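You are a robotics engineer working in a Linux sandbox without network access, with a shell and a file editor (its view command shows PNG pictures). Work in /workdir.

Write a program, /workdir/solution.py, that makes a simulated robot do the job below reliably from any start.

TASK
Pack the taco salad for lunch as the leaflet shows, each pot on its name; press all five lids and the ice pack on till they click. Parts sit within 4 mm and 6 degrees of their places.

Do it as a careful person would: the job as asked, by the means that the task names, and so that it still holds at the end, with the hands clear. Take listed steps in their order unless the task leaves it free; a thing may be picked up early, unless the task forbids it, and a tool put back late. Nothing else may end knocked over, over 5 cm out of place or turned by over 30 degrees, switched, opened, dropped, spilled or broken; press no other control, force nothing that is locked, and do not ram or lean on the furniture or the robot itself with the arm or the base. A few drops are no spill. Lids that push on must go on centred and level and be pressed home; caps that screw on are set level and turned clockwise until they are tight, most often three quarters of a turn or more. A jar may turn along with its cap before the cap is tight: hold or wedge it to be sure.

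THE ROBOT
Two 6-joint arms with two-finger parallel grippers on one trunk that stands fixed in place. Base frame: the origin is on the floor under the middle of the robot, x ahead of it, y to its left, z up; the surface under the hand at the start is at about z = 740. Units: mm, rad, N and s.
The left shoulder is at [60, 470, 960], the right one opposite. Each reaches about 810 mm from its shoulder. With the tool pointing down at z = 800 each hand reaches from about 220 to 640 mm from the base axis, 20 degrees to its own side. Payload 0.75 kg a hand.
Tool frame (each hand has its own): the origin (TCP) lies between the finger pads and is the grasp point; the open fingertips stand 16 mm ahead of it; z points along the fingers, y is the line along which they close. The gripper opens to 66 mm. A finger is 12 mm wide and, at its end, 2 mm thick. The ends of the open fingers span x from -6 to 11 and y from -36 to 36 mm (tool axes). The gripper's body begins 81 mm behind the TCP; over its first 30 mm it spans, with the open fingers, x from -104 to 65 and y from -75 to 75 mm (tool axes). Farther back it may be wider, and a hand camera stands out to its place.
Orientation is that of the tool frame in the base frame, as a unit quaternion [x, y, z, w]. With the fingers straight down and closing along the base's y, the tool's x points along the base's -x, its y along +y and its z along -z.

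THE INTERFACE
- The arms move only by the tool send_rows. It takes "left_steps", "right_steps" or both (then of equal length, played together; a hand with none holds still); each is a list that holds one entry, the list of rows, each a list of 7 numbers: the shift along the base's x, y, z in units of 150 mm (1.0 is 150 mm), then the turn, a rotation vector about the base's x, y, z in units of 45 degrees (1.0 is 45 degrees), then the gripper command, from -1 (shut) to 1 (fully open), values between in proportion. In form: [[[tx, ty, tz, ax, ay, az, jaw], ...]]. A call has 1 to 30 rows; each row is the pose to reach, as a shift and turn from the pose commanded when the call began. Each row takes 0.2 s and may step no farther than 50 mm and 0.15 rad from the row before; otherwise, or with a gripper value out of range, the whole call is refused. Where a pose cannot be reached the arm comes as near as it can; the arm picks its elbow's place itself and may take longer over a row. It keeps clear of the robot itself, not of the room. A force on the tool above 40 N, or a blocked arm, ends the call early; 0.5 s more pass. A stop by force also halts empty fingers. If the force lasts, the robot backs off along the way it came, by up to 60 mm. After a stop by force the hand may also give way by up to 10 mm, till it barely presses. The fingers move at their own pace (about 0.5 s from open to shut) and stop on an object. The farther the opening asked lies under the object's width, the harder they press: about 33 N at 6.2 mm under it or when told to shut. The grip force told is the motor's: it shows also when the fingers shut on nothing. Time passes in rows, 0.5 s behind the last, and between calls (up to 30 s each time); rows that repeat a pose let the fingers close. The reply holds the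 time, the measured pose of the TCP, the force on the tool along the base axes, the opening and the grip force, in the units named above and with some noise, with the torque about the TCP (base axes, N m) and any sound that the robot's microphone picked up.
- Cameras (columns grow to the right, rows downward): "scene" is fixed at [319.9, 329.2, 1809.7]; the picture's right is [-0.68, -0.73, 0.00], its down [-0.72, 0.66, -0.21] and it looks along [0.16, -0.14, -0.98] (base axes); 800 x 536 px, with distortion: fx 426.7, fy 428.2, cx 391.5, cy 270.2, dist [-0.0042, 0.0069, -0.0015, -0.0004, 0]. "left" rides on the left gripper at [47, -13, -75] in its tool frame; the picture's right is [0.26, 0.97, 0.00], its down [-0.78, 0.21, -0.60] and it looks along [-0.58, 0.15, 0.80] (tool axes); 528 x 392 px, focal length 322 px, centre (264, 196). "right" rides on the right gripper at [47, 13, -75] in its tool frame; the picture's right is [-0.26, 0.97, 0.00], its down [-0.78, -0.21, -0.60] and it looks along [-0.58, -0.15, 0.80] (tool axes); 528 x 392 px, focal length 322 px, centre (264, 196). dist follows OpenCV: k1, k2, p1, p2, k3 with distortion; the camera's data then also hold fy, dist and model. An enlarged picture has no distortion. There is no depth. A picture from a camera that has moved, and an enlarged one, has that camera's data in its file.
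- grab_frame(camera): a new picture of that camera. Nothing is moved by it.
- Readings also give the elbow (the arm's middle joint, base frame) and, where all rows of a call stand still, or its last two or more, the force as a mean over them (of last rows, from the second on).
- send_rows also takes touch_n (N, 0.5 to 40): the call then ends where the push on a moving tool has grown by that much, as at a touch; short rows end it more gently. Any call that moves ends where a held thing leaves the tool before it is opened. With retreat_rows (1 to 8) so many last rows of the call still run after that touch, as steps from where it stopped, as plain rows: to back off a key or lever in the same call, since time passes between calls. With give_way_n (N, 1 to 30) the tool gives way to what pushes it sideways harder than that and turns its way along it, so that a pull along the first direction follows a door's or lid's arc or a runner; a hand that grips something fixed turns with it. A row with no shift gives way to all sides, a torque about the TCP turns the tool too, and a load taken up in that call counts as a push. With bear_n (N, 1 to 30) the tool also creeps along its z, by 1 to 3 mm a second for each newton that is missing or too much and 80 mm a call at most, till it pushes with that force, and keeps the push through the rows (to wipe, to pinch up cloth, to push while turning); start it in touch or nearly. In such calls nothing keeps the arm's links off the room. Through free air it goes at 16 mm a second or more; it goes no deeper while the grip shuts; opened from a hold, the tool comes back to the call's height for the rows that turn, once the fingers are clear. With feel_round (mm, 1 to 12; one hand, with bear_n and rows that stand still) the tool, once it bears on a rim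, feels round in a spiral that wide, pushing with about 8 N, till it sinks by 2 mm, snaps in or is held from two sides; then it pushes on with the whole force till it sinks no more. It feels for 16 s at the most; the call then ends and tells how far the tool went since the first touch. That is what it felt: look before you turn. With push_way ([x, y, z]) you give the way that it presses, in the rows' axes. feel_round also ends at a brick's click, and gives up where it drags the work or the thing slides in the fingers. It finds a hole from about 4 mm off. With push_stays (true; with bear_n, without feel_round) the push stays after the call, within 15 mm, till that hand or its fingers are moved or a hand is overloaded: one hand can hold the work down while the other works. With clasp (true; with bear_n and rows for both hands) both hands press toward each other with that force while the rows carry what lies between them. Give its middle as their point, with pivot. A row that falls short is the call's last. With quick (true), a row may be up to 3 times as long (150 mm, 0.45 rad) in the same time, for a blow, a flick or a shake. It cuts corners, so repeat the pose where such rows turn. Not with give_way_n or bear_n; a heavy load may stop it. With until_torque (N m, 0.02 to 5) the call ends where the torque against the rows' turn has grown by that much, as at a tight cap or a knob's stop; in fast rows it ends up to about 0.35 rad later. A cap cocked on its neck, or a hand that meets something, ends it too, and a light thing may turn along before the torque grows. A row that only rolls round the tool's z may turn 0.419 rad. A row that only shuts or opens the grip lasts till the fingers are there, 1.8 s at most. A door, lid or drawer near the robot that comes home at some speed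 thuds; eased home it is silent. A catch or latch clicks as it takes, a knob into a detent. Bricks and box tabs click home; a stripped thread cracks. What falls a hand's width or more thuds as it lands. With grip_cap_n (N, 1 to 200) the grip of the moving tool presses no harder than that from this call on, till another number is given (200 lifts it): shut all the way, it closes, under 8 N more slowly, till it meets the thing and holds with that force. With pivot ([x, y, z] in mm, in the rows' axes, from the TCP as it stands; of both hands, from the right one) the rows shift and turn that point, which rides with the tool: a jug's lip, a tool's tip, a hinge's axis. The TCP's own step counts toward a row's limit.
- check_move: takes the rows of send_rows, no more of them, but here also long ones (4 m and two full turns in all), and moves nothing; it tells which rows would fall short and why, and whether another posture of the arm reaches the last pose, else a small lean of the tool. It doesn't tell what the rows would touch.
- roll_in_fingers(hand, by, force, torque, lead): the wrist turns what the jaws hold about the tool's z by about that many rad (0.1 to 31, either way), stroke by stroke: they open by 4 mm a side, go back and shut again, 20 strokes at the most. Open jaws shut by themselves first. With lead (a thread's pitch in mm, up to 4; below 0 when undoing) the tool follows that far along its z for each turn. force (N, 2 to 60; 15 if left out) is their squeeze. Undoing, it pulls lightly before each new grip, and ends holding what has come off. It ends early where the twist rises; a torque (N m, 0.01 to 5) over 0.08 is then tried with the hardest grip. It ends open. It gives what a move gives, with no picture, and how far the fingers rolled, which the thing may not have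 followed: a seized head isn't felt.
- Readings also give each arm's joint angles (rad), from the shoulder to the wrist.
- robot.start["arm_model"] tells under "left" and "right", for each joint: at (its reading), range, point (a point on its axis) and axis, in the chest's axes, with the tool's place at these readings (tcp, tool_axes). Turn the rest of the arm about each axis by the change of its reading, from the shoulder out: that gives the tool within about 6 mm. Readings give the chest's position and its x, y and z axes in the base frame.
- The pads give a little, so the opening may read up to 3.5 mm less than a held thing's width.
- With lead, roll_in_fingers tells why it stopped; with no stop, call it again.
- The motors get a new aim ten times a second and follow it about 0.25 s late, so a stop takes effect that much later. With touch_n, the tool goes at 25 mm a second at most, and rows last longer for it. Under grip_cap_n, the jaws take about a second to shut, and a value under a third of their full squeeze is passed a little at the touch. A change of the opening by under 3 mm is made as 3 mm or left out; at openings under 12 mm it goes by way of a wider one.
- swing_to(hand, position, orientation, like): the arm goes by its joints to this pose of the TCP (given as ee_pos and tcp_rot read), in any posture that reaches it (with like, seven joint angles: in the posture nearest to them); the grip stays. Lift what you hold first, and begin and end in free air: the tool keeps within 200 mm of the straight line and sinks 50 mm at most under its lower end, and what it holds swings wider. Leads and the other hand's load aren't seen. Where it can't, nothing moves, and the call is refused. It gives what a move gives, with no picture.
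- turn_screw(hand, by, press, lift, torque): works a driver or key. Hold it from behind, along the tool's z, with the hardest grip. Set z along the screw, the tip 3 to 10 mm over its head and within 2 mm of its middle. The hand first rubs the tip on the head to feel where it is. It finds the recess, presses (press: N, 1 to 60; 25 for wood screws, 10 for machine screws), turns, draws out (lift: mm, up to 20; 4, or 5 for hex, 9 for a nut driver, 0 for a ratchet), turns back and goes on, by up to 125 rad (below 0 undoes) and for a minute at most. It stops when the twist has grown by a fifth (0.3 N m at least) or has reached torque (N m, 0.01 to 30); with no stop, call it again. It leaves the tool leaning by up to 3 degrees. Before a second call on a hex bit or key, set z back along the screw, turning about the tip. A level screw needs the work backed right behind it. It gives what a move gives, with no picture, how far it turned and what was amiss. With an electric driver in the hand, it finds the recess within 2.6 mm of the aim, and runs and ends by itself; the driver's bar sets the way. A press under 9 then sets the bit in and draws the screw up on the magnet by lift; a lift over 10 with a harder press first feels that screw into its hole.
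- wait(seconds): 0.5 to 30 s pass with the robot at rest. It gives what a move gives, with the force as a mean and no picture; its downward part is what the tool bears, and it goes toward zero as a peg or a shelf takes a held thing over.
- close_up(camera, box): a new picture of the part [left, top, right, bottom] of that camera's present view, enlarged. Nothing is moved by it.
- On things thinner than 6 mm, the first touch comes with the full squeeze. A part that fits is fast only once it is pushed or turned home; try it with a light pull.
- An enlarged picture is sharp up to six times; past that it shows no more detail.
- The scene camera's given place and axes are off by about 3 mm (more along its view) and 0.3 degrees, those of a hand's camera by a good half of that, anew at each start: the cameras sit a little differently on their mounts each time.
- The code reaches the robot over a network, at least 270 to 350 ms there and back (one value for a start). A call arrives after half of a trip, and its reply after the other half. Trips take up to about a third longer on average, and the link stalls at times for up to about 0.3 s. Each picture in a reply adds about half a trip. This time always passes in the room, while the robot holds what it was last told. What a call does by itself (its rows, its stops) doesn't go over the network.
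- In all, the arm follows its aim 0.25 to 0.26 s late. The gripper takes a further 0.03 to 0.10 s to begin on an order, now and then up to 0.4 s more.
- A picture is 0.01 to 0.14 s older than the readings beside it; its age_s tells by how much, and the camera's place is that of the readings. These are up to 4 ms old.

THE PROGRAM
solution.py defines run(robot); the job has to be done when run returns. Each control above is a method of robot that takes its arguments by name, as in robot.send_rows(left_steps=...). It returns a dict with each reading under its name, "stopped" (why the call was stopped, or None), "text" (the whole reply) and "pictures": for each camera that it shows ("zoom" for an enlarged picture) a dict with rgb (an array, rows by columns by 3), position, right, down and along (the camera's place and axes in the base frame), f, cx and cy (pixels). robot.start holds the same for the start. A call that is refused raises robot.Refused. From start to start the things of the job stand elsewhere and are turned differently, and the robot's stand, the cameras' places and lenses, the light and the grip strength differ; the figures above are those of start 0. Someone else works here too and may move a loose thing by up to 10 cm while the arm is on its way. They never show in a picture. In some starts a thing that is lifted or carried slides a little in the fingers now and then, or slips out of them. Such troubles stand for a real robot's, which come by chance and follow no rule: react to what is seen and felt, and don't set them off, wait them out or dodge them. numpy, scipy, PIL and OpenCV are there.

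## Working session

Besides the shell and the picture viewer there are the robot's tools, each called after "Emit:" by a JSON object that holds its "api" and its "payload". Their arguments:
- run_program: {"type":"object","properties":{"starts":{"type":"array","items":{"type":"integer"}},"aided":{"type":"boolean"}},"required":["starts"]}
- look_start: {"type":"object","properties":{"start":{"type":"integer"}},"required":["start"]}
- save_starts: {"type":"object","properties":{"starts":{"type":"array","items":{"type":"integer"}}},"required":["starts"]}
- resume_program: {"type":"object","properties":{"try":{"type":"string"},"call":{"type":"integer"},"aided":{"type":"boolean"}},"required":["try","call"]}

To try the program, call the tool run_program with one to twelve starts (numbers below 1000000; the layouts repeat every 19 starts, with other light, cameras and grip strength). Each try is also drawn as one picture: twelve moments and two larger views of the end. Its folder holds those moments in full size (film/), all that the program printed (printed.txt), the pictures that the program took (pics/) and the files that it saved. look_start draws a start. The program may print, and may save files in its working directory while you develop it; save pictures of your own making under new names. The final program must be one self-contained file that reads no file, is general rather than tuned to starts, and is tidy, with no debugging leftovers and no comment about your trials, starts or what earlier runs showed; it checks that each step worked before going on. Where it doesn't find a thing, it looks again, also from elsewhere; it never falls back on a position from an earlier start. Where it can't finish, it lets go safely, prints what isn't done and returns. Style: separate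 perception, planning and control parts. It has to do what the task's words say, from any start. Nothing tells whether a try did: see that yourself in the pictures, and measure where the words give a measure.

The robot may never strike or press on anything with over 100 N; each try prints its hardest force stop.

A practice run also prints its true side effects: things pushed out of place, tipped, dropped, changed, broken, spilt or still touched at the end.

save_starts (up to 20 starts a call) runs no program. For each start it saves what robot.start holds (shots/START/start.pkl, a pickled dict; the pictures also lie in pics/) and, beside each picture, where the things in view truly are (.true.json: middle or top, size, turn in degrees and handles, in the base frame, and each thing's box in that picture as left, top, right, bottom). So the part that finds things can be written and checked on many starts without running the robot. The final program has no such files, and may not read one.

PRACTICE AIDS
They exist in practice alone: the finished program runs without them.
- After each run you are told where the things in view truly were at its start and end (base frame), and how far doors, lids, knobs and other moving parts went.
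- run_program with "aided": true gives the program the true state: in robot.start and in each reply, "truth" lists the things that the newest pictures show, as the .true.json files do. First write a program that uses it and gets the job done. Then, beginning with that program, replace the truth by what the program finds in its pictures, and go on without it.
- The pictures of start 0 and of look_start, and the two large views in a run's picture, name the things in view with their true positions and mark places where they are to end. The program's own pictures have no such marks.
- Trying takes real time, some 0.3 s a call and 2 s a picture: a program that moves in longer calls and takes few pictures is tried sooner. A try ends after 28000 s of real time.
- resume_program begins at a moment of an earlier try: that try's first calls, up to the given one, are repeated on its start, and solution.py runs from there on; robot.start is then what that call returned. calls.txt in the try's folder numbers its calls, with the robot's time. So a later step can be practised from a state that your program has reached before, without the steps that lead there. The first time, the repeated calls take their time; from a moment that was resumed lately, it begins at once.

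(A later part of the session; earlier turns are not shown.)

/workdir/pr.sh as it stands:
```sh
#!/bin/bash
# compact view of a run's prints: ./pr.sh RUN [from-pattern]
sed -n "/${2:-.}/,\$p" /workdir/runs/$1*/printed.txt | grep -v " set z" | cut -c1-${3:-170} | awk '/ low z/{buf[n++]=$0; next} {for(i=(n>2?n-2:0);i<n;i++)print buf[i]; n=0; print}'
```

Emit:
{"api": "run_program", "payload": {"starts": [16,4,32]}}

```text
start 16: the program ran to its end; ended at 1362 s after 704 calls; force stops 0; side effects: none; picture: runs/017_start16/film.png
truly, at the start (base frame, mm): salad tub middle [470.0, 52.0, 785.0], turned -89.0 degrees; pot holder middle [554.0, 283.0, 759.0], turned -88.0 degrees; mince pot middle [273.0, 201.0, 766.0], turned 22.0 degrees; bean pot middle [281.0, 337.0, 768.0], turned -16.0 degrees; tomato pot middle [354.0, 331.0, 768.0], turned -69.0 degrees; cheese pot middle [421.0, 216.0, 768.0], turned -130.0 degrees; travel fork middle [312.0, -163.0, 752.0], turned -87.0 degrees; pot lid middle [395.0, -116.0, 753.0], turned -87.0 degrees; pot lid middle [399.0, -188.0, 753.0], turned -87.0 degrees; pot lid middle [403.0, -260.0, 753.0], turned -87.0 degrees; pot lid middle [416.0, -335.0, 753.0], turned -66.0 degrees; tub lid middle [562.0, -204.0, 751.0], turned -93.0 degrees; ice pack middle [321.0, -309.0, 758.0], turned -87.0 degrees; prep board middle [356.0, -227.0, 743.0], turned -87.0 degrees; prep board middle [360.0, 300.0, 743.0], turned -90.0 degrees
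truly, at the end (base frame, mm): salad tub middle [330.0, 38.0, 785.0], turned -87.0 degrees; pot holder middle [331.0, 37.0, 793.0], turned -87.0 degrees; mince pot middle [371.0, 93.0, 798.0], turned -127.0 degrees; bean pot middle [376.0, -15.0, 798.0], turned -41.0 degrees; tomato pot middle [287.0, 89.0, 798.0], turned -6.0 degrees; cheese pot middle [292.0, -20.0, 798.0], turned 130.0 degrees; travel fork middle [317.0, -157.0, 752.0], turned -87.0 degrees; pot lid middle [371.0, 93.0, 816.0], turned -112.0 degrees; pot lid middle [287.0, 89.0, 816.0], turned -97.0 degrees; pot lid middle [376.0, -15.0, 816.0], turned -174.0 degrees; pot lid middle [292.0, -20.0, 816.0], turned -15.0 degrees; tub lid middle [562.0, -204.0, 751.0], turned -93.0 degrees; ice pack middle [321.0, -310.0, 758.0], turned -86.0 degrees; prep board middle [360.0, 300.0, 743.0], turned -90.0 degrees; prep board middle [354.0, -227.0, 743.0], turned -86.0 degrees
 #646 t 1254 take_stock
   #660 see tub lid True *308/317 [ 0.2 -0.1 -0.5 -0.1  0.1 -0. ] -> [565.0 -199.6 740.1 y88 t0.0]
   #660 see holder True *338/361 [-0.1  0.3  0.4  0.   0.2  0. ] -> [332.5 39.9 773.1 y-87 t0.3]
   #660 see ice pack True *90/90 [ 0.1 -0.6 -1.7 -0.2 -0.9  0.1] -> [326.2 -308.3 743.9 y94 t4.0]
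   #660 see grey board True *108/110 [-0.7 -0.1  0.2  0.2 -0.1  0.2] -> [358.4 -223.5 740.0 y94 t0.0]
   #660 see wooden board True *74/90 73/90 [ 0.1  0.1 -0.4  0.   0.  -0. ] -> [359.9 302.0 739.9 y91 t0.0]
   #663 see fork(held) None 16/16  -> [316.6 -161.0 758.9 y-86 t0.4]
  #664 r low z 774.3 err [-0.7 -0.7  1.   0.1 -0.  -0.3] F [-0.2  0.6 -0.2]
  #665 r low z 771.1 err [ 0.6  1.7  1.5  0.5 -0.2  0.1] F [ 0.6  0.7 -0.4]
  #666 r low z 768.4 err [-0.6  0.7  1.   0.2  0.1  0.3] F [-0.1  1.4  0. ]
  #667 r low z 765.9 err [-0.2  0.9  1.6  0.3 -0.   0.1] F [-0.7 -1.   0.4]
  #668 r low z 765.1 err [ 0.4  1.5  2.1  0.3 -0.   0.1] F [-2.1 -1.4  0.9]
  #669 r push 6 off [ 0.7  1.7  3.9  0.3 -0.   0.1] F [ 0.2 -0.5  6.2]
  #670 r low z 764.0 err [ 1.3  2.6  3.8  0.4 -0.2  0.1] F [-1.3 -2.5  5. ]
  #671 r push 6 off [ 1.5  2.5  3.8  0.6 -0.2  0.1] F [  1.6   1.8  10.1]
STEP #675 t 1304 carry fork
 PLAN fork [318.5 -157.1 745.1 y-86 t0.0] right cost 6.8 lean 6 pt (-8, 0, 7) head 94 stop False cpu 0.1
   #677 see fork True *89/89 [-0.5 -0.2  1.8 -1.   0.7 -0.1] -> [318.2 -156.9 746.0 y-86 t0.8]
   #680 see fork True *60/60 [ 0.2  0.  -0.9 -0.2 -0.  -0. ] -> [318.3 -156.8 745.4 y-86 t0.9]
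  #682 r set z 774.6 err [ 0.3 -0.7 -0.9  0.1 -0.1 -0.3] F [-1.1 -1.3  0.3]
  #683 r low z 769.4 err [ 0.2  0.2  0.3  0.2 -0.   0.1] F [-2.  -1.   0.3]
  #684 r low z 763.4 err [-0.5 -0.4 -0.1 -0.2 -0.1  0. ] F [-1.  -2.2  0.4]
  #685 r shut -> 11.2
   #687 see fork(held) None 16/16  -> [318.0 -156.3 768.7 y-86 t1.0]
Trouble: the fork is not seen where it should be
   #692 see fork(held) None 16/16  -> [319.0 -156.6 762.0 y-86 t0.2]
  #693 r low z 775.0 err [-0.9 -0.6 -1.4 -0.2  0.1  0. ] F [-0.4 -0.1 -0.3]
  #694 r low z 770.5 err [ 0.1  0.3 -0.7  0.  -0.1 -0.2] F [-1.1 -1.8  0.9]
  #695 r low z 765.8 err [-0.3  0.3 -1.2 -0.1 -0.1 -0.1] F [ 0.   0.5  1.2]
  #696 r low z 763.8 err [ 1.3  1.6  0.9  0.4 -0.4 -0.2] F [ 0.1  0.1  2.5]
  #697 r low z 763.8 err [ 1.5  1.7  3.9  0.4 -0.6 -0.3] F [ 0.2 -1.5 10.2]
  #698 r push 6 off [ 1.5  1.6  3.9  0.4 -0.6 -0.3] F [  1.5   0.6  10.6]
Not packed: tub lid, ice pack, fork
END calls 704 sim 1361.4 real 1094 cpu 59 troubles 5

start 4: the program ran to its end; ended at 1445 s after 704 calls; force stops 0; side effects: none; picture: runs/017_start4/film.png
truly, at the start (base frame, mm): salad tub middle [478.0, 60.0, 785.0], turned -88.0 degrees; pot holder middle [561.0, 335.0, 759.0], turned 70.0 degrees; mince pot middle [307.0, 193.0, 768.0], turned 93.0 degrees; bean pot middle [291.0, 339.0, 768.0], turned 154.0 degrees; tomato pot middle [369.0, 328.0, 768.0], turned -118.0 degrees; cheese pot middle [391.0, 225.0, 768.0], turned 94.0 degrees; travel fork middle [304.0, -152.0, 752.0], turned 120.0 degrees; pot lid middle [394.0, -93.0, 753.0], turned 90.0 degrees; pot lid middle [399.0, -175.0, 753.0], turned -179.0 degrees; pot lid middle [411.0, -263.0, 753.0], turned -93.0 degrees; pot lid middle [407.0, -335.0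, 753.0], turned -93.0 degrees; tub lid middle [565.0, -195.0, 751.0], turned -90.0 degrees; ice pack middle [324.0, -302.0, 758.0], turned -93.0 degrees; prep board middle [368.0, -225.0, 743.0], turned -93.0 degrees; prep board middle [360.0, 300.0, 743.0], turned -90.0 degrees
truly, at the end (base frame, mm): salad tub middle [349.0, 45.0, 785.0], turned -87.0 degrees; pot holder middle [350.0, 45.0, 793.0], turned -87.0 degrees; mince pot middle [390.0, 101.0, 798.0], turned -172.0 degrees; bean pot middle [394.0, -8.0, 798.0], turned 167.0 degrees; tomato pot middle [306.0, 97.0, 798.0], turned -56.0 degrees; cheese pot middle [310.0, -13.0, 798.0], turned -8.0 degrees; travel fork middle [292.0, -151.0, 752.0], turned 120.0 degrees; pot lid middle [390.0, 101.0, 816.0], turned 17.0 degrees; pot lid middle [306.0, 97.0, 816.0], turned 168.0 degrees; pot lid middle [394.0, -8.0, 816.0], turned -84.0 degrees; pot lid middle [310.0, -13.0, 816.0], turned -56.0 degrees; tub lid middle [565.0, -195.0, 751.0], turned -90.0 degrees; ice pack middle [323.0, -301.0, 758.0], turned -94.0 degrees; prep board middle [360.0, 300.0, 743.0], turned -90.0 degrees; prep board middle [369.0, -223.0, 743.0], turned -94.0 degrees
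.8 767.5 y120 t0.2]
Trouble: the fork is not seen where it should be
STEP #647 t 1315 take_stock
   #659 see tub lid True *357/367 [-0.   0.2  0.4 -0.1 -0.  -0. ] -> [567.0 -195.9 740.4 y90 t0.0]
   #659 see holder True *374/384 [-0.3  0.3  1.6  0.1  0.2  0. ] -> [351.6 44.1 773.0 y-88 t0.2]
   #659 see ice pack True *90/90 [ 1.3 -2.9 -6.9  0.1 -1.  -0.4] -> [327.8 -308.6 736.6 y85 t7.1]
   #659 see grey board True *102/104 [-0.2  0.  -0.7  0.3 -0.  -0.2] -> [373.1 -225.0 739.9 y85 t0.1]
   #659 see wooden board True *65/90 65/90 [ 1.2  0.1 -2.9 -0.2  0.  -0.2] -> [360.9 300.0 739.8 y90 t0.0]
   #663 see fork(held) None 17/17  -> [298.5 -156.9 760.5 y119 t0.2]
  #664 r low z 774.7 err [-0.6  0.  -1.  -0.1  0.4 -0.2] F [-1.6 -2.8  0. ]
  #665 r low z 769.6 err [-0.1  0.2 -1.2 -0.   0.3 -0.2] F [ 1.3  0.9 -0.8]
  #666 r low z 764.8 err [-0.6  0.2 -1.2 -0.2  0.3 -0.4] F [ 0.8  1.4 -1.2]
  #667 r low z 762.9 err [ 0.4  1.   1.   0.2  0.1 -0.1] F [-0.1 -1.   5.7]
  #668 r low z 762.9 err [ 0.5  1.1  4.   0.1 -0.1 -0.1] F [-1.8 -2.9  7.6]
  #669 r push 6 off [ 0.6  1.1  3.9  0.1 -0.1 -0.1] F [-0.7 -1.1  9.9]
STEP #673 t 1368 carry fork
 PLAN fork [298.4 -154.5 743.5 y119 t0.0] right cost 17.2 lean 6 pt (-8, 0, 7) head -61 stop False cpu 12.8
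   #675 see fork True *90/90 [-0.8  1.4  1.1  0.8 -1.2 -0.4] -> [297.8 -153.7 743.9 y119 t0.8]
   #678 see fork True *61/61 [ 0.1 -0.9  0.1 -0.3  0.4  0.1] -> [297.9 -154.2 743.9 y119 t0.5]
  #680 r set z 773.4 err [-1.2  0.9 -0.8  0.1 -0.   0.1] F [ 1.   0.9  0.4]
  #681 r set z 774.6 err [ 1.1  1.1  0.4  0.1 -0.2  0.1] F [ 2.   2.8 -1.9]
  #682 r set z 774.4 err [ 0.2  0.2  0.2  0.1 -0.   0.1] F [ 1.9  2.  -1.1]
  #683 r low z 768.6 err [ 0.3 -0.2  0.3 -0.1 -0.1 -0. ] F [ 1.3  1.  -0.9]
  #684 r low z 762.8 err [ 0.8 -0.2  0.6 -0.  -0.1  0.1] F [-0.5 -0.7  4.5]
  #685 r shut -> 11.0
   #687 see fork(held) None 17/17  -> [299.5 -154.1 768.5 y119 t0.3]
Trouble: the fork is not seen where it should be
   #692 see fork(held) None 17/17  -> [297.4 -154.5 761.4 y119 t0.0]
  #693 r low z 775.3 err [ 0.5  0.4 -0.8 -0.1  0.1  0.5] F [-0.8 -2.   0.3]
  #694 r low z 770.1 err [ 1.4  1.4 -1.1  0.2 -0.2  0.6] F [ 0.7  1.5 -0.4]
  #695 r low z 763.4 err [-0.3 -0.7 -3.   0.1  0.2  0.1] F [ 2.   0.8 -1.2]
  #696 r low z 763.0 err [ 1.   1.2  4.1  0.4 -0.3  0.3] F [-4.7 -6.4 12.9]
  #697 r push 6 off [ 1.1  1.2  4.1  0.3 -0.2  0.3] F [-1.6 -2.6 13.3]
Not packed: tub lid, ice pack, fork
END calls 704 sim 1444.8 real 1169 cpu 101 troubles 5

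start 32: the program ran to its end; ended at 2221 s after 1101 calls; force stops 0; side effects: none; picture: runs/017_start32/film.png
truly, at the start (base frame, mm): salad tub middle [589.0, 46.0, 785.0], turned -174.0 degrees; pot holder middle [593.0, 300.0, 759.0], turned -89.0 degrees; mince pot middle [360.0, 208.0, 768.0], turned 149.0 degrees; bean pot middle [341.0, 330.0, 768.0], turned 93.0 degrees; tomato pot middle [455.0, 333.0, 768.0], turned -92.0 degrees; cheese pot middle [472.0, 258.0, 768.0], turned -72.0 degrees; travel fork middle [360.0, -148.0, 752.0], turned 124.0 degrees; pot lid middle [458.0, -122.0, 753.0], turned -90.0 degrees; pot lid middle [458.0, -194.0, 753.0], turned -90.0 degrees; pot lid middle [458.0, -266.0, 753.0], turned -90.0 degrees; pot lid middle [458.0, -338.0, 753.0], turned -90.0 degrees; tub lid middle [616.0, -249.0, 751.0], turned -86.0 degrees; ice pack middle [347.0, -299.0, 758.0], turned 56.0 degrees; prep board middle [413.0, 285.0, 743.0], turned -92.0 degrees; prep board middle [413.0, -230.0, 743.0], turned -90.0 degrees
truly, at the end (base frame, mm): salad tub middle [395.0, 27.0, 785.0], turned 175.0 degrees; pot holder middle [397.0, 28.0, 793.0], turned -5.0 degrees; mince pot middle [345.0, 73.0, 798.0], turned 69.0 degrees; bean pot middle [454.0, 64.0, 798.0], turned 52.0 degrees; tomato pot middle [339.0, -9.0, 798.0], turned 161.0 degrees; cheese pot middle [448.0, -19.0, 798.0], turned -107.0 degrees; travel fork middle [400.0, 28.0, 809.0], turned -5.0 degrees; pot lid middle [345.0, 73.0, 816.0], turned -105.0 degrees; pot lid middle [454.0, 64.0, 816.0], turned -80.0 degrees; pot lid middle [339.0, -9.0, 816.0], turned -10.0 degrees; pot lid middle [448.0, -19.0, 816.0], turned -47.0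 degrees; tub lid middle [298.0, -505.0, 751.0], turned 172.0 degrees; ice pack middle [346.0, -299.0, 758.0], turned 56.0 degrees; prep board middle [413.0, 285.0, 743.0], turned -92.0 degrees; prep board middle [413.0, -230.0, 743.0], turned -90.0 degrees
2  0.1] -> [397.9 24.7 739.4 y-5 t0.0]
   #978 see tub True *50/51 [ 0.8  1.  -2.2  0.2  0.  -0. ] -> [398.3 24.9 739.4 y-5 t0.0]
   #983 see tub lid False 48/163 47/167  -> [325.2 -478.6 1012.5 y-1 t0.0]
Trouble: the tub lid is not seen where it should be
STEP #983 t 1984 take_stock
   #993 see tub lid False 58/309 56/299  -> [325.2 -478.6 1012.5 y-1 t0.0]
   #993 see holder False 274/519 273/519 267/519  -> [396.7 23.6 773.5 y-5 t0.1]
   #993 see ice pack True *82/90 82/90 82/90 [ 1.3  3.7 -4.8  0.4  0.4 -0. ] -> [347.4 -297.9 741.1 y56 t2.2]
   #993 see grey board True *50/85 50/85 [ 0.4 -0.6 -0.2 -0.4 -0.4  0. ] -> [412.8 -232.7 739.9 y90 t0.0]
   #993 see wooden board True *33/44 33/44 [ 0.  -1.4  2.4  0.3  0.1 -0. ] -> [200.5 112.5 740.0 y91 t0.0]
   #993 find tub lid False 
   #993 find tub False 41/432 38/438 28/400 32/399 54/560 36/558 20/254 21/254
   #1001 see tub lid None 0/0  -> [325.2 -478.6 1012.5 y-1 t0.0]
   #1001 see holder None 0/0  -> [396.6 23.5 773.5 y-5 t0.1]
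   #1001 find tub lid False 
   #1001 find tub False 23/374 15/383 30/402 28/395
   #1012 see tub lid None 0/0  -> [325.2 -478.6 1012.5 y-1 t0.0]
   #1012 see holder None 0/0  -> [396.6 23.5 773.5 y-5 t0.1]
   #1012 find tub lid False 
   #1012 find tub False 32/375 35/376
   #1023 see tub lid None 0/0  -> [325.2 -478.6 1012.5 y-1 t0.0]
   #1023 see holder True *299/374 299/374 302/374 [ 0.6  0.8 -0.7  0.4 -0.1 -0.2] -> [396.7 23.7 773.5 y-5 t0.1]
   #1023 find tub lid False 
   #1037 see tub lid None 0/0  -> [325.2 -478.6 1012.5 y-1 t0.0]
   #1037 find tub lid False 
   #1050 see tub lid None 0/0  -> [325.2 -478.6 1012.5 y-1 t0.0]
   #1050 find tub lid False 
   #1059 see tub lid None 0/11  -> [325.2 -478.6 1012.5 y-1 t0.0]
   #1059 find tub lid False 
   #1071 see tub lid None 0/0  -> [325.2 -478.6 1012.5 y-1 t0.0]
   #1071 find tub lid False 20/129 20/129
   #1084 see tub lid None 0/0  -> [325.2 -478.6 1012.5 y-1 t0.0]
   #1084 find tub lid False 
STEP #1084 t 2175 carry tub lid
 PLAN tub lid [325.2 -478.6 1012.5 y-1 t0.0] right cost 1.5 lean 18 pt (0, 0, 17) head -1 stop False cpu 0.0
   #1088 see tub True *81/87 [-2.4 -0.2  1.6 -0.3  0.1  0.2] -> [398.1 25.0 739.4 y-5 t0.0]
   #1091 see tub True *50/51 [ 1.5  0.8 -2.2  0.2 -0.   0. ] -> [398.5 25.1 739.3 y-5 t0.0]
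   #1096 see tub lid False 45/170 37/172  -> [325.2 -478.6 1012.5 y-1 t0.0]
Trouble: the tub lid is not seen where it should be
Not packed: tub lid, ice pack
END calls 1101 sim 2220.4 real 1739 cpu 126 troubles 5
```

```bash
cd /workdir; ./pr.sh 017_start16 | head -190
```

```text
STEP #4 t 5 take_stock
   #14 find tub lid True 311/317 [563.5 -198.6 740.0 y88 t0.0]
   #14 find holder True 277/278 [554.0 287.7 740.0 y-88 t0.0]
   #14 find tub True 146/146 [469.3 55.2 740.0 y91 t0.0]
   #14 find pot lid True 76/78 [416.9 -332.5 745.0 y-0 t0.1]
   #14 find pot lid True 71/71 [399.3 -184.8 745.2 y-0 t0.1]
   #14 find pot lid True 75/75 [404.0 -256.8 745.1 y-0 t0.1]
   #14 find pot lid True 68/68 [394.7 -112.6 745.4 y-0 t0.0]
   #14 find ice pack True 66/90 [322.0 -307.3 744.9 y94 t0.7]
   #14 find fork True 90/90 [312.3 -159.8 745.0 y-86 t0.4]
   #14 find mince pot True 74/93 [266.0 202.9 745.0 y-0 t0.1]
   #14 find beans pot True 69/99 [279.4 341.4 744.9 y0 t0.1]
   #14 find tomato pot True 58/99 [352.6 335.8 745.0 y-0 t0.1]
   #14 find cheese pot True 88/99 [420.5 220.4 744.7 y0 t0.1]
   #14 find grey board True 100/102 [356.3 -224.6 740.0 y94 t0.0]
   #14 find wooden board False 55/83 55/83 36/90 36/90 36/61 36/61 32/62 32/62
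   #20 find wooden board True 57/67 [359.9 296.7 740.0 y86 t0.0]
STEP #20 t 20 calibrate
   #24 see tub lid True *222/228 [ -1.5 -18.3  -2.9  -4.    1.3  -0. ] -> [562.5 -203.3 740.0 y88 t0.0]
   #24 see tub lid True *221/228 [ 0.2 -0.6  0.5 -0.   0.  -0. ] -> [562.6 -203.4 740.0 y88 t0.0]
   #26 see tub lid True *138/150 138/150 [ 0.   0.9  1.5  0.1 -0.   0.1] -> [562.8 -203.3 740.0 y88 t0.0]
   #26 see tub lid True *138/150 138/150 [-0.1 -0.1  0.4 -0.  -0.   0. ] -> [562.8 -203.2 740.0 y88 t0.0]
   #29 see tub lid True *218/225 [ 2.1  0.1 -0.7 -0.1 -0.1  0.1] -> [563.7 -202.9 740.0 y88 t0.0]
   #29 see tub lid True *218/225 [ 0.2 -0.  -0.4 -0.1 -0.   0. ] -> [563.8 -202.9 740.0 y88 t0.0]
   #31 see tub lid True *275/278 [-1.3  2.1 -1.1  0.4  0.3 -0.1] -> [564.3 -202.3 740.0 y88 t0.0]
   #31 see tub lid True *275/278 [-0.1  0.3 -0.2  0.1  0.1 -0.1] -> [564.5 -202.3 740.0 y88 t0.0]
STEP #31 t 53 calibrate
   #35 see holder True *239/244 [-0.5 -7.2  5.3  1.1  0.  -4.4] -> [554.1 284.6 740.0 y-88 t0.0]
   #35 see holder True *239/244 [-0.3  0.4  0.3  0.1  0.   0. ] -> [554.0 284.6 740.0 y-88 t0.0]
   #37 see holder True *225/226 [-0.1 -1.1 -0.1  0.  -0.  -0.1] -> [554.3 284.5 740.0 y-88 t0.0]
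   #37 see holder True *225/226 [-0. -0. -0.  0. -0. -0.] -> [554.3 284.5 740.0 y-88 t0.0]
   #40 see holder True *237/239 [ 0.5  0.5  0.5  0.   0.1  0.1] -> [554.4 284.4 740.0 y-88 t0.0]
   #40 see holder True *236/238 [ 0.   0.1  0.2  0.   0.1  0. ] -> [554.4 284.4 740.0 y-88 t0.0]
   #42 see holder True *254/260 [-1.9 -2.   2.4  0.   0.   0. ] -> [553.0 284.1 740.1 y-88 t0.0]
   #42 see holder True *254/260 [-0.6 -0.1  0.6  0.1  0.1  0.1] -> [552.7 284.1 740.1 y-88 t0.0]
STEP #42 t 84 draw_tub_near
 TUB [470.4 51.7 740.0 y91 t0.0] -> [325.2 39.9 740.0 y91 t0.0]
   #44 see tub True 95/115 *96/96 [-1.5 -1.9 -2.  -0.4 -0.1 -0. ] -> [468.5 50.7 739.9 y91 t0.0]
   #47 see tub True 22/27 *24/27 [ 2.   0.5 -0.   0.1 -0.  -0. ] -> [470.6 51.2 739.9 y91 t0.0]
  #50 l low z 832.9 err [ 0.4 -1.2 -0.7 -0.1 -0.  -0.1] F [ 1.3 -0.1  0.8]
  #51 l low z 825.7 err [-0.1 -0.9 -2.2 -0.1 -0.3  0.2] F [ 0.1  0.2 -1.1]
  #52 l shut -> 2.5
   #59 see tub True *126/126 [ 3.9 -0.7 -2.   0.3 -0.1  1. ] -> [327.9 39.0 739.8 y92 t0.0]
STEP #59 t 126 carry holder
 PLAN holder [551.9 284.3 740.3 y-88 t0.0] left cost 0.4 lean 0 pt (0, 0, 26) head -88 stop False cpu 0.0
   #62 see tub True *90/91 [-0.1  0.6 -0.9  0.3  0.   0.1] -> [327.9 39.1 739.7 y92 t0.0]
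   #64 see tub True 45/52 *48/49 [-0.3  0.3 -1.4  0.   0.1  0.1] -> [327.7 39.5 739.6 y92 t0.0]
   #66 see holder True *231/232 [-0.2 -0.2  1.1 -0.1  0.1 -0. ] -> [551.9 284.3 740.4 y-88 t0.0]
   #69 see holder True *109/124 109/124 [ 0.2 -0.2  0.3  0.  -0.1  0.1] -> [551.8 284.2 740.4 y-88 t0.0]
  #71 l low z 768.3 err [-0.5 -0.2  0.9  0.  -0.1  0.3] F [-0.9  0.4  0.8]
  #72 l low z 761.4 err [ 0.1 -0.6  0.5 -0.1 -0.2 -0.3] F [ 0.9 -0.2 -0.7]
  #73 l shut -> 11.2
   #75 see holder(held) True *21/23 21/23 22/23 [-0.   0.2 -0.1  0.  -0.1  0.2] -> [549.9 285.3 761.5 y-88 t0.2]
   #79 see holder(held) True *20/23 20/23 20/23 [ 0.  0. -0.  0.  0.  0.] -> [323.0 128.8 855.9 y-87 t0.2]
   #79 see tub None 0/0  -> [327.6 39.7 739.6 y92 t0.0]
   #82 see holder(held) True *21/23 21/23 21/23 [ 0.  0. -0.  0.  0.  0.] -> [327.9 39.5 836.2 y-88 t0.2]
   #82 see tub None 0/0  -> [327.6 39.7 739.6 y92 t0.0]
  #98 l low z 793.3 err [ 1.3 -1.1  1.9 -0.2 -0.2 -0. ] F [ 0.7 -1.3  0. ]
  #99 l low z 793.2 err [ 1.1 -0.9  1.8 -0.3  0.  -0.1] F [-0.6  2.1  1. ]
  #100 l push 6 off [ 1.2 -0.9  1.7 -0.2 -0.1 -0.1] F [ 2.3 -3.5 10.6]
   #101 see holder(held) True *20/23 20/23 20/23 [ 0.   0.1 -0.   0.3  0.  -0.1] -> [328.8 38.7 772.3 y-88 t0.1]
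  #101 MISFIT insert holder side 1.5 height -1.1 turn 0.2
  #102 l push 0 off [ 0.  -0.  -0.  -0.2  0.   0. ] F [-1.3  1.6  4. ]
STEP #106 t 220 inspect holder
   #108 see tub True *56/60 [ 0.6  0.3 -1.   0.3  0.1 -0.1] -> [328.1 39.8 739.6 y92 t0.0]
   #108 see holder True *212/215 [ 0.1  0.1  0.8  0.5  0.2 -0. ] -> [329.4 38.8 772.9 y-88 t0.3]
  #108 MISFIT inspect holder side 1.7 height -0.4 turn 0.3
STEP #108 t 223 <lambda>
STEP #108 t 223 carry mince pot
 PLAN mince pot [266.0 198.6 744.9 y-0 t0.1] left cost 0.9 lean 12 pt (0, 0, 34) head -90 stop False cpu 0.3
   #110 see mince pot True 30/98 43/98 *99/99 [ 10.    3.8   0.1   3.6 -16.9  -0.2] -> [268.9 199.7 743.9 y0 t16.4]
STEP #110 t 228 carry mince pot
 PLAN mince pot [268.9 199.7 743.9 y0 t16.4] left cost 4.0 lean 24 pt (0, 0, 34) head -179 stop False cpu 0.3
   #112 see mince pot True *99/99 [ 7.   2.6  0.3  0.2 -0.9 -0. ] -> [275.4 201.9 743.7 y-0 t17.3]
   #115 see mince pot True *82/82 [ 1.1 -0.   1.6  0.3 -0.5  0.3] -> [276.3 201.8 744.9 y1 t17.6]
  #119 l low z 793.0 err [ 1.   0.1 -0.8  0.1  0.1 -0.1] F [ 1.2 -0.8 -0.7]
  #120 l low z 787.7 err [ 0.4 -0.6  0.6  0.  -0.  -0.1] F [ 0.   0.5 -0.8]
  #121 l shut -> 45.5
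   #123 see mince pot(held) True *70/71 [-0.2  0.1  0.1  0.4  0.1  0.1] -> [276.7 202.1 770.8 y0 t17.7]
   #129 see mince pot(held) True *67/71 [-0.  -0.1  0.1 -0.1 -0.1  0. ] -> [244.1 17.0 850.3 y-148 t0.7]
   #129 see holder True *76/82 76/82 76/82 [-0.3 -1.5 -0.4  0.3 -0.1 -0. ] -> [329.4 37.6 773.5 y-88 t0.1]
   #132 see mince pot(held) True *65/71 65/71 65/71 [-0.2 -0.1  0.2 -0.1 -0.1  0. ] -> [368.7 92.3 796.5 y-148 t0.3]
   #132 see holder None 14/14  -> [329.4 37.6 773.5 y-88 t0.1]
  #139 l low z 822.8 err [-0.  -0.2  0.5  0.   0.  -0. ] F [ 0.7 -0.1 -1.4]
  #140 l low z 822.1 err [ 0.1 -0.7  1.8 -0.2 -0.3 -0.2] F [ 1.8 -1.9  2. ]
  #141 l push 6 off [ 0.1 -0.9  4.  -0.1 -0.2 -0.5] F [-0.9  0.4  7.4]
   #142 see mince pot(held) True *55/71 55/71 55/73 [-0.4 -0.1  0.4  0.1  0.1 -0. ] -> [369.5 93.2 777.4 y-148 t0.2]
  #142 MISFIT insert mince pot side 1.0 height 1.0 turn 0.2
  #143 l push 0 off [-0.  -0.1  0.1 -0.  -0.   0.1] F [-1.6  2.5  3.7]
STEP #147 t 307 inspect mince pot
   #150 see holder True *137/144 [ 0.4  0.8 -0.9 -0.   0.1  0. ] -> [329.7 38.3 773.4 y-88 t0.1]
   #150 see mince pot True *74/74 [-0.3  1.  -0.5 -0.1  0.   0. ] -> [369.6 94.8 776.9 y-148 t0.3]
  #150 MISFIT inspect mince pot side 0.1 height 0.7 turn 0.3
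STEP #150 t 314 carry beans pot
 PLAN beans pot [279.4 336.9 744.9 y0 t0.2] left cost 1.3 lean 12 pt (0, 0, 34) head 0 stop False cpu 0.4
   #152 see beans pot True *98/98 [ 0.4 -0.4  3.   0.5 -0.6 -0.2] -> [279.7 336.3 747.2 y1 t0.4]
   #155 see beans pot True *88/88 [-1.1 -1.   0.6  0.1  0.   0.8] -> [279.1 335.9 747.6 y4 t0.4]
  #160 l low z 796.2 err [-1.   1.2 -0.5  0.   0.2 -0.4] F [ 0.5 -0.6 -0.2]
  #161 l low z 791.3 err [-0.7  0.2  0.3 -0.1  0.  -0.2] F [-0.1 -0.2 -0.2]
  #162 l shut -> 45.4
   #164 see beans pot(held) True *68/73 [ 0.4  0.1  0.4  0.2 -1.2 -0. ] -> [278.3 336.5 772.5 y4 t1.4]
   #168 see beans pot(held) True *67/73 67/73 67/73 [-0.1  0.   0.3 -0.2 -0.1  0. ] -> [249.9 51.9 849.9 y-28 t0.9]
   #168 see holder True *83/97 83/97 83/97 [-0.9 -0.7 -0.4  0.1  0.1 -0. ] -> [329.1 38.2 773.3 y-88 t0.1]
   #171 see beans pot(held) True *71/73 [-0.2  0.1  0.2 -0.   0.1  0. ] -> [373.7 -17.0 792.1 y-28 t0.2]
   #171 see holder None 17/19  -> [329.1 38.2 773.3 y-88 t0.1]
  #177 l low z 825.5 err [-0.4  0.9  1.5  0.1 -0.   0. ] F [-2.5  2.2  0.3]
  #178 l low z 824.6 err [ 0.   0.3  3.6 -0.1 -0.2  0. ] F [-0.5  0.8  0.9]
  #179 l push 6 off [-1.6  3.1  3.2  0.4  0.1  0.1] F [-0.3  0.2  3.5]
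  #180 l low z 820.0 err [ 0.  -0.5  3.5 -0.1 -0.1  0. ] F [-1.1  2.2 -0.5]
  #181 l push 6 off [-0.1 -0.4  3.2 -0.3 -0.2 -0.1] F [ 2.5 -5.1  9.2]
   #182 see beans pot(held) True *57/73 56/72 57/72 [-0.4  0.3  0.4  0.2  0.3  0. ] -> [373.1 -15.8 776.2 y-28 t0.2]
  #182 MISFIT insert beans pot side 0.6 height 0.3 turn 0.3
  #183 l push 0 off [ 0.  -0.1  0.1 -0.  -0.1  0. ] F [ 0.8 -2.   5.9]
STEP #187 t 387 inspect beans pot
   #189 see holder True *135/135 [-0.7 -0.1 -1.   0.2  0.   0.2] -> [328.5 38.0 773.1 y-88 t0.1]
   #189 see beans pot True *74/74 [-0.1  0.8  0.5  0.2 -0.   0. ] -> [372.8 -15.4 776.2 y-28 t0.3]
  #189 MISFIT inspect beans pot side 0.2 height 0.5 turn 0.3
STEP #189 t 390 carry tomato pot
 PLAN tomato pot [352.5 331.5 745.0 y0 t0.0] left cost 0.9 lean 6 pt (0, 0, 34) head -30 stop False cpu 0.3
   #191 see tomato pot True *97/97 [-0.1 -0.1  2.9  0.1 -0.4 -0.1] -> [352.5 331.2 747.2 y-0 t0.3]
   #194 see tomato pot True *93/93 [-0.6 -0.3  0.3 -0.   0.   0.3] -> [352.2 331.0 747.4 y1 t0.2]
  #198 l low z 796.4 err [ 1.7  0.9  0.2 -0.3 -0.3  0.1] F [ 0.7 -0.6 -0.3]
  #199 l low z 790.4 err [ 1.3  0.7  0.2 -0.2 -0.   0.3] F [ 1.9 -0.3 -0.6]
  #200 l shut -> 45.4
   #202 see tomato pot(held) True *72/74 [ 0.2  0.1  0.3  0.3 -0.1  0. ] -> [354.5 331.1 772.5 y1 t0.4]
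   #207 see tomato pot(held) True *67/74 67/74 67/73 [-0.1 -0.   0.1  0.   0.1  0. ] -> [175.8 25.2 852.3 y63 t0.7]
   #207 see holder True *109/123 109/123 111/123 [ 0.8  1.  -1.1  0.1 -0.1  0.2] -> [328.8 38.3 773.0 y-88 t0.2]
   #210 see tomato pot(held) True *73/73 [-0.1 -0.1  0.1  0.1  0.1  0. ] -> [284.2 87.7 793.7 y62 t0.2]
   #210 see holder True *41/50 41/50 41/48 [ 0.7  0.3 -0.1  0.1 -0.2  0.1] -> [329.0 38.5 773.0 y-88 t0.2]
  #215 l low z 820.1 err [-0.2  0.5  0.5  0.1  0.2  0.1] F [-0.5  2.1 -0.7]
  #216 l low z 819.0 err [ 0.5 -0.7  3.2 -0.4 -0.3  0.1] F [-1.2  1.3  3.5]
  #217 l push 6 off [ 0.4 -0.7  3.1 -0.5 -0.1  0.3] F [ 1.  -0.4  8.5]
   #218 see tomato pot(held) True *59/73 59/73 59/73 [-0.1  0.1  0.4  0.4  0.1  0. ] -> [285.3 90.7 776.1 y63 t0.2]
  #218 MISFIT insert tomato pot side 1.1 height 0.2 turn 0.4
  #219 l push 0 off [-0.  -0.   0.  -0.   0.1 -0. ] F [ 0.6 -0.7  5.5]
STEP #223 t 458 inspect tomato pot
   #226 see holder True *280/309 279/309 279/310 [ 0.1  0.2 -0.2  0.2 -0.2  0.3] -> [329.0 38.5 773.0 y-87 t0.2]
   #226 see tomato pot True *74/74 [ 0.4  0.4 -0.3 -0.  -0.  -0. ] -> [285.3 90.9 775.9 y63 t0.3]
  #226 MISFIT inspect tomato pot side 1.0 height 0.1 turn 0.5
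STEP #226 t 466 carry cheese pot
 PLAN cheese pot [420.6 216.5 744.7 y-0 t0.1] left cost 1.2 lean 18 pt (0, 0, 34) head -30 stop False cpu 0.5
   #228 see cheese pot True *94/99 [-1.4 -1.2  3.5 -0.1 -0.5  0.3] -> [419.9 216.1 747.5 y2 t0.4]
   #231 see cheese pot True *87/87 [-1.1 -0.6  0.6  0.2  0.1 -2.6] -> [419.3 216.5 747.9 y1 t0.3]
  #234 l low z 798.5 err [ 1.6 -1.5  0.9 -0.1 -0.2  0.1] F [-0.8  0.8  0.2]
  #235 l low z 791.6 err [ 1.4 -0.9 -0.1 -0.1 -0.1 -0.1] F [ 0.3 -1.4 -0.9]
  #237 l shut -> 44.8
   #239 see cheese pot(held) True *69/72 [ 0.   0.1  0.4  0.  -0.1 -0. ] -> [419.5 217.8 771.3 y1 t0.6]
   #244 see cheese pot(held) True *64/72 62/72 62/72 [-0.7 -0.4 -0.4 -0.2  0.6 -0. ] -> [391.8 93.4 855.0 y-102 t0.5]
   #244 see holder True *72/84 72/84 72/84 [-0.3  0.7 -0.9  0.2 -0.  -0.2] -> [329.1 39.7 772.9 y-87 t0.2]
   #247 see cheese pot(held) True *69/72 [ 0.3  0.2  0.2  0.1 -0.1  0. ] -> [290.1 -16.4 791.7 y-102 t0.2]
   #247 see holder True 23/29 *27/29 [-1.4 -2.3 -1.5 -0.2 -0.2  1.8] -> [327.4 37.5 772.8 y-86 t0.3]
  #252 l low z 828.1 err [ 0.5 -0.2  2.9 -0.1  0.   0.3] F [-1.5  3.1  1.8]
  #253 l push 6 off [-0.6  2.9  6.9  0.5  0.3 -0.1] F [-0.3  1.1  2.6]
  #255 l low z 818.9 err [ 0.4  1.   0.4 -0.2  0.1  0.2] F [ 1.6 -2.   2.7]
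  #256 l low z 819.0 err [ 0.4  0.9  3.3 -0.   0.1  0.2] F [-2.6  2.4  0. ]
  #257 l push 6 off [ 0.5  0.9  3.1 -0.2  0.2  0.2] F [ 1.8 -2.1  9.1]
   #258 see cheese pot(held) True *55/72 43/73 48/73 [ 0.2  0.3  0.4  0.2  0.  -0. ] -> [289.9 -19.8 775.4 y-101 t0.1]
  #258 MISFIT insert cheese pot side 0.8 height 0.1 turn 0.3
  #259 l push 0 off [-0.1  0.1  0.  -0.1  0.1 -0.1] F [ 1.8 -2.6  5. ]
STEP #263 t 538 inspect cheese pot
   #265 see holder True *256/273 [ 1.8 -0.9 -0.8  0.1  0.  -1.3] -> [328.8 36.6 772.8 y-87 t0.3]
   #265 see cheese pot True *74/74 [-0.5 -0.7 -0.6 -0.4 -0.4  0. ] -> [289.3 -20.3 775.1 y-102 t0.3]
  #265 MISFIT inspect cheese pot side 0.5 height -0.1 turn 0.5
STEP #265 t 544 carry pot lid
 PLAN pot lid [395.0 -116.1 745.5 y-0 t0.0] right cost 4.8 lean 24 pt (0, 0, 7) head 60 stop False cpu 0.6
   #270 see pot lid True *79/81 [-0.6  1.1 -2.6 -0.   0.1  0.2] -> [395.1 -116.3 743.8 y3 t0.1]
   #273 see pot lid True *69/71 [-2.1  1.7 -1.8  0.1 -0.2 -7.8] -> [395.7 -115.5 743.2 y-4 t0.1]
  #280 r low z 764.8 err [-0.4  0.8  1.6  0.2 -0.1  0.2] F [-0.7 -0.6  0.5]
  #281 r low z 763.9 err [-0.9  0.2  0.6 -0.2 -0.   0.1] F [ 0.4  0.4  0.3]
  #282 r shut -> 52.4
   #284 see pot lid(held) True *59/60 [-0.1 -0.5  0.1 -0.3  0.  -0. ] -> [393.6 -113.9 767.7 y-3 t0.2]
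   #288 see pot lid(held) True *57/60 [-0.1 -0.1  0.1 -0.1  0.1  0. ] -> [262.0 27.7 853.7 y-28 t0.4]
   #288 see holder True *168/182 167/183 168/183 [ 8.5 -2.1 -0.7 -0.2 -0.1 -0.1] -> [332.3 38.6 772.7 y-87 t0.3]
   #288 see mince pot True *45/48 [ 0.2 -0.3 -0.1  0.  -0.  -0. ] -> [371.4 95.6 775.8 y-147 t0.3]
   #291 see pot lid(held) True *57/60 [ 0.  -0.1  0.  -0.1 -0.   0. ] -> [369.1 94.2 820.1 y-27 t0.2]
   #291 see holder True *21/21 [-1.1 -1.2 -0.1 -0.1 -0.   0.2] -> [332.1 38.3 772.8 y-87 t0.3]
   #291 see mince pot None 9/9  -> [371.2 95.3 775.8 y-147 t0.3]
  #296 r low z 839.1 err [-0.2  1.2  4.7  0.3  0.   0.1] F [-3.4 -6.3  0.4]
  #297 r push 6 off [-1.2 -0.9  4.7 -0.5  0.3  0.1] F [ 0.6  0.1  1.7]
  #298 r low z 830.2 err [-0.2  0.5  3.   0.   0.1 -0. ] F [-2.6 -6.8  0.2]
  #299 r push 6 off [-0.   0.5  2.8  0.  -0.1  0.1] F [ 1.5  3.4  7.7]
   #300 see pot lid(held) True *53/60 52/60 52/60 [ 0.5  0.3 -0.4 -0.1  0.1  0. ] -> [371.2 95.7 809.2 y-27 t0.3]
  #300 MISFIT insert pot lid side 0.6 height -0.2 turn 0.1
  #301 r push 0 off [-0.  -0.   0.2  0.  -0.   0. ] F [-2.4 -5.2  1.7]
STEP #304 t 623 inspect pot lid
   #306 see holder True *174/190 174/190 173/190 [ 1.4 -0.2 -0.1 -0.  -0.2  0.4] -> [333.0 38.1 772.7 y-87 t0.3]
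   #306 see pot lid True *77/78 [-0.4  0.4 -0.3 -0.3  0.1  0. ] -> [371.3 96.1 809.2 y-27 t0.1]
  #306 MISFIT inspect pot lid side 0.9 height -0.2 turn 0.2
STEP #306 t 627 press pot lid
   #308 see pot lid True *80/80 [-1.5  0.1 -1.8 -0.3  0.1  0.1] -> [370.5 95.8 809.0 y-27 t0.2]
```

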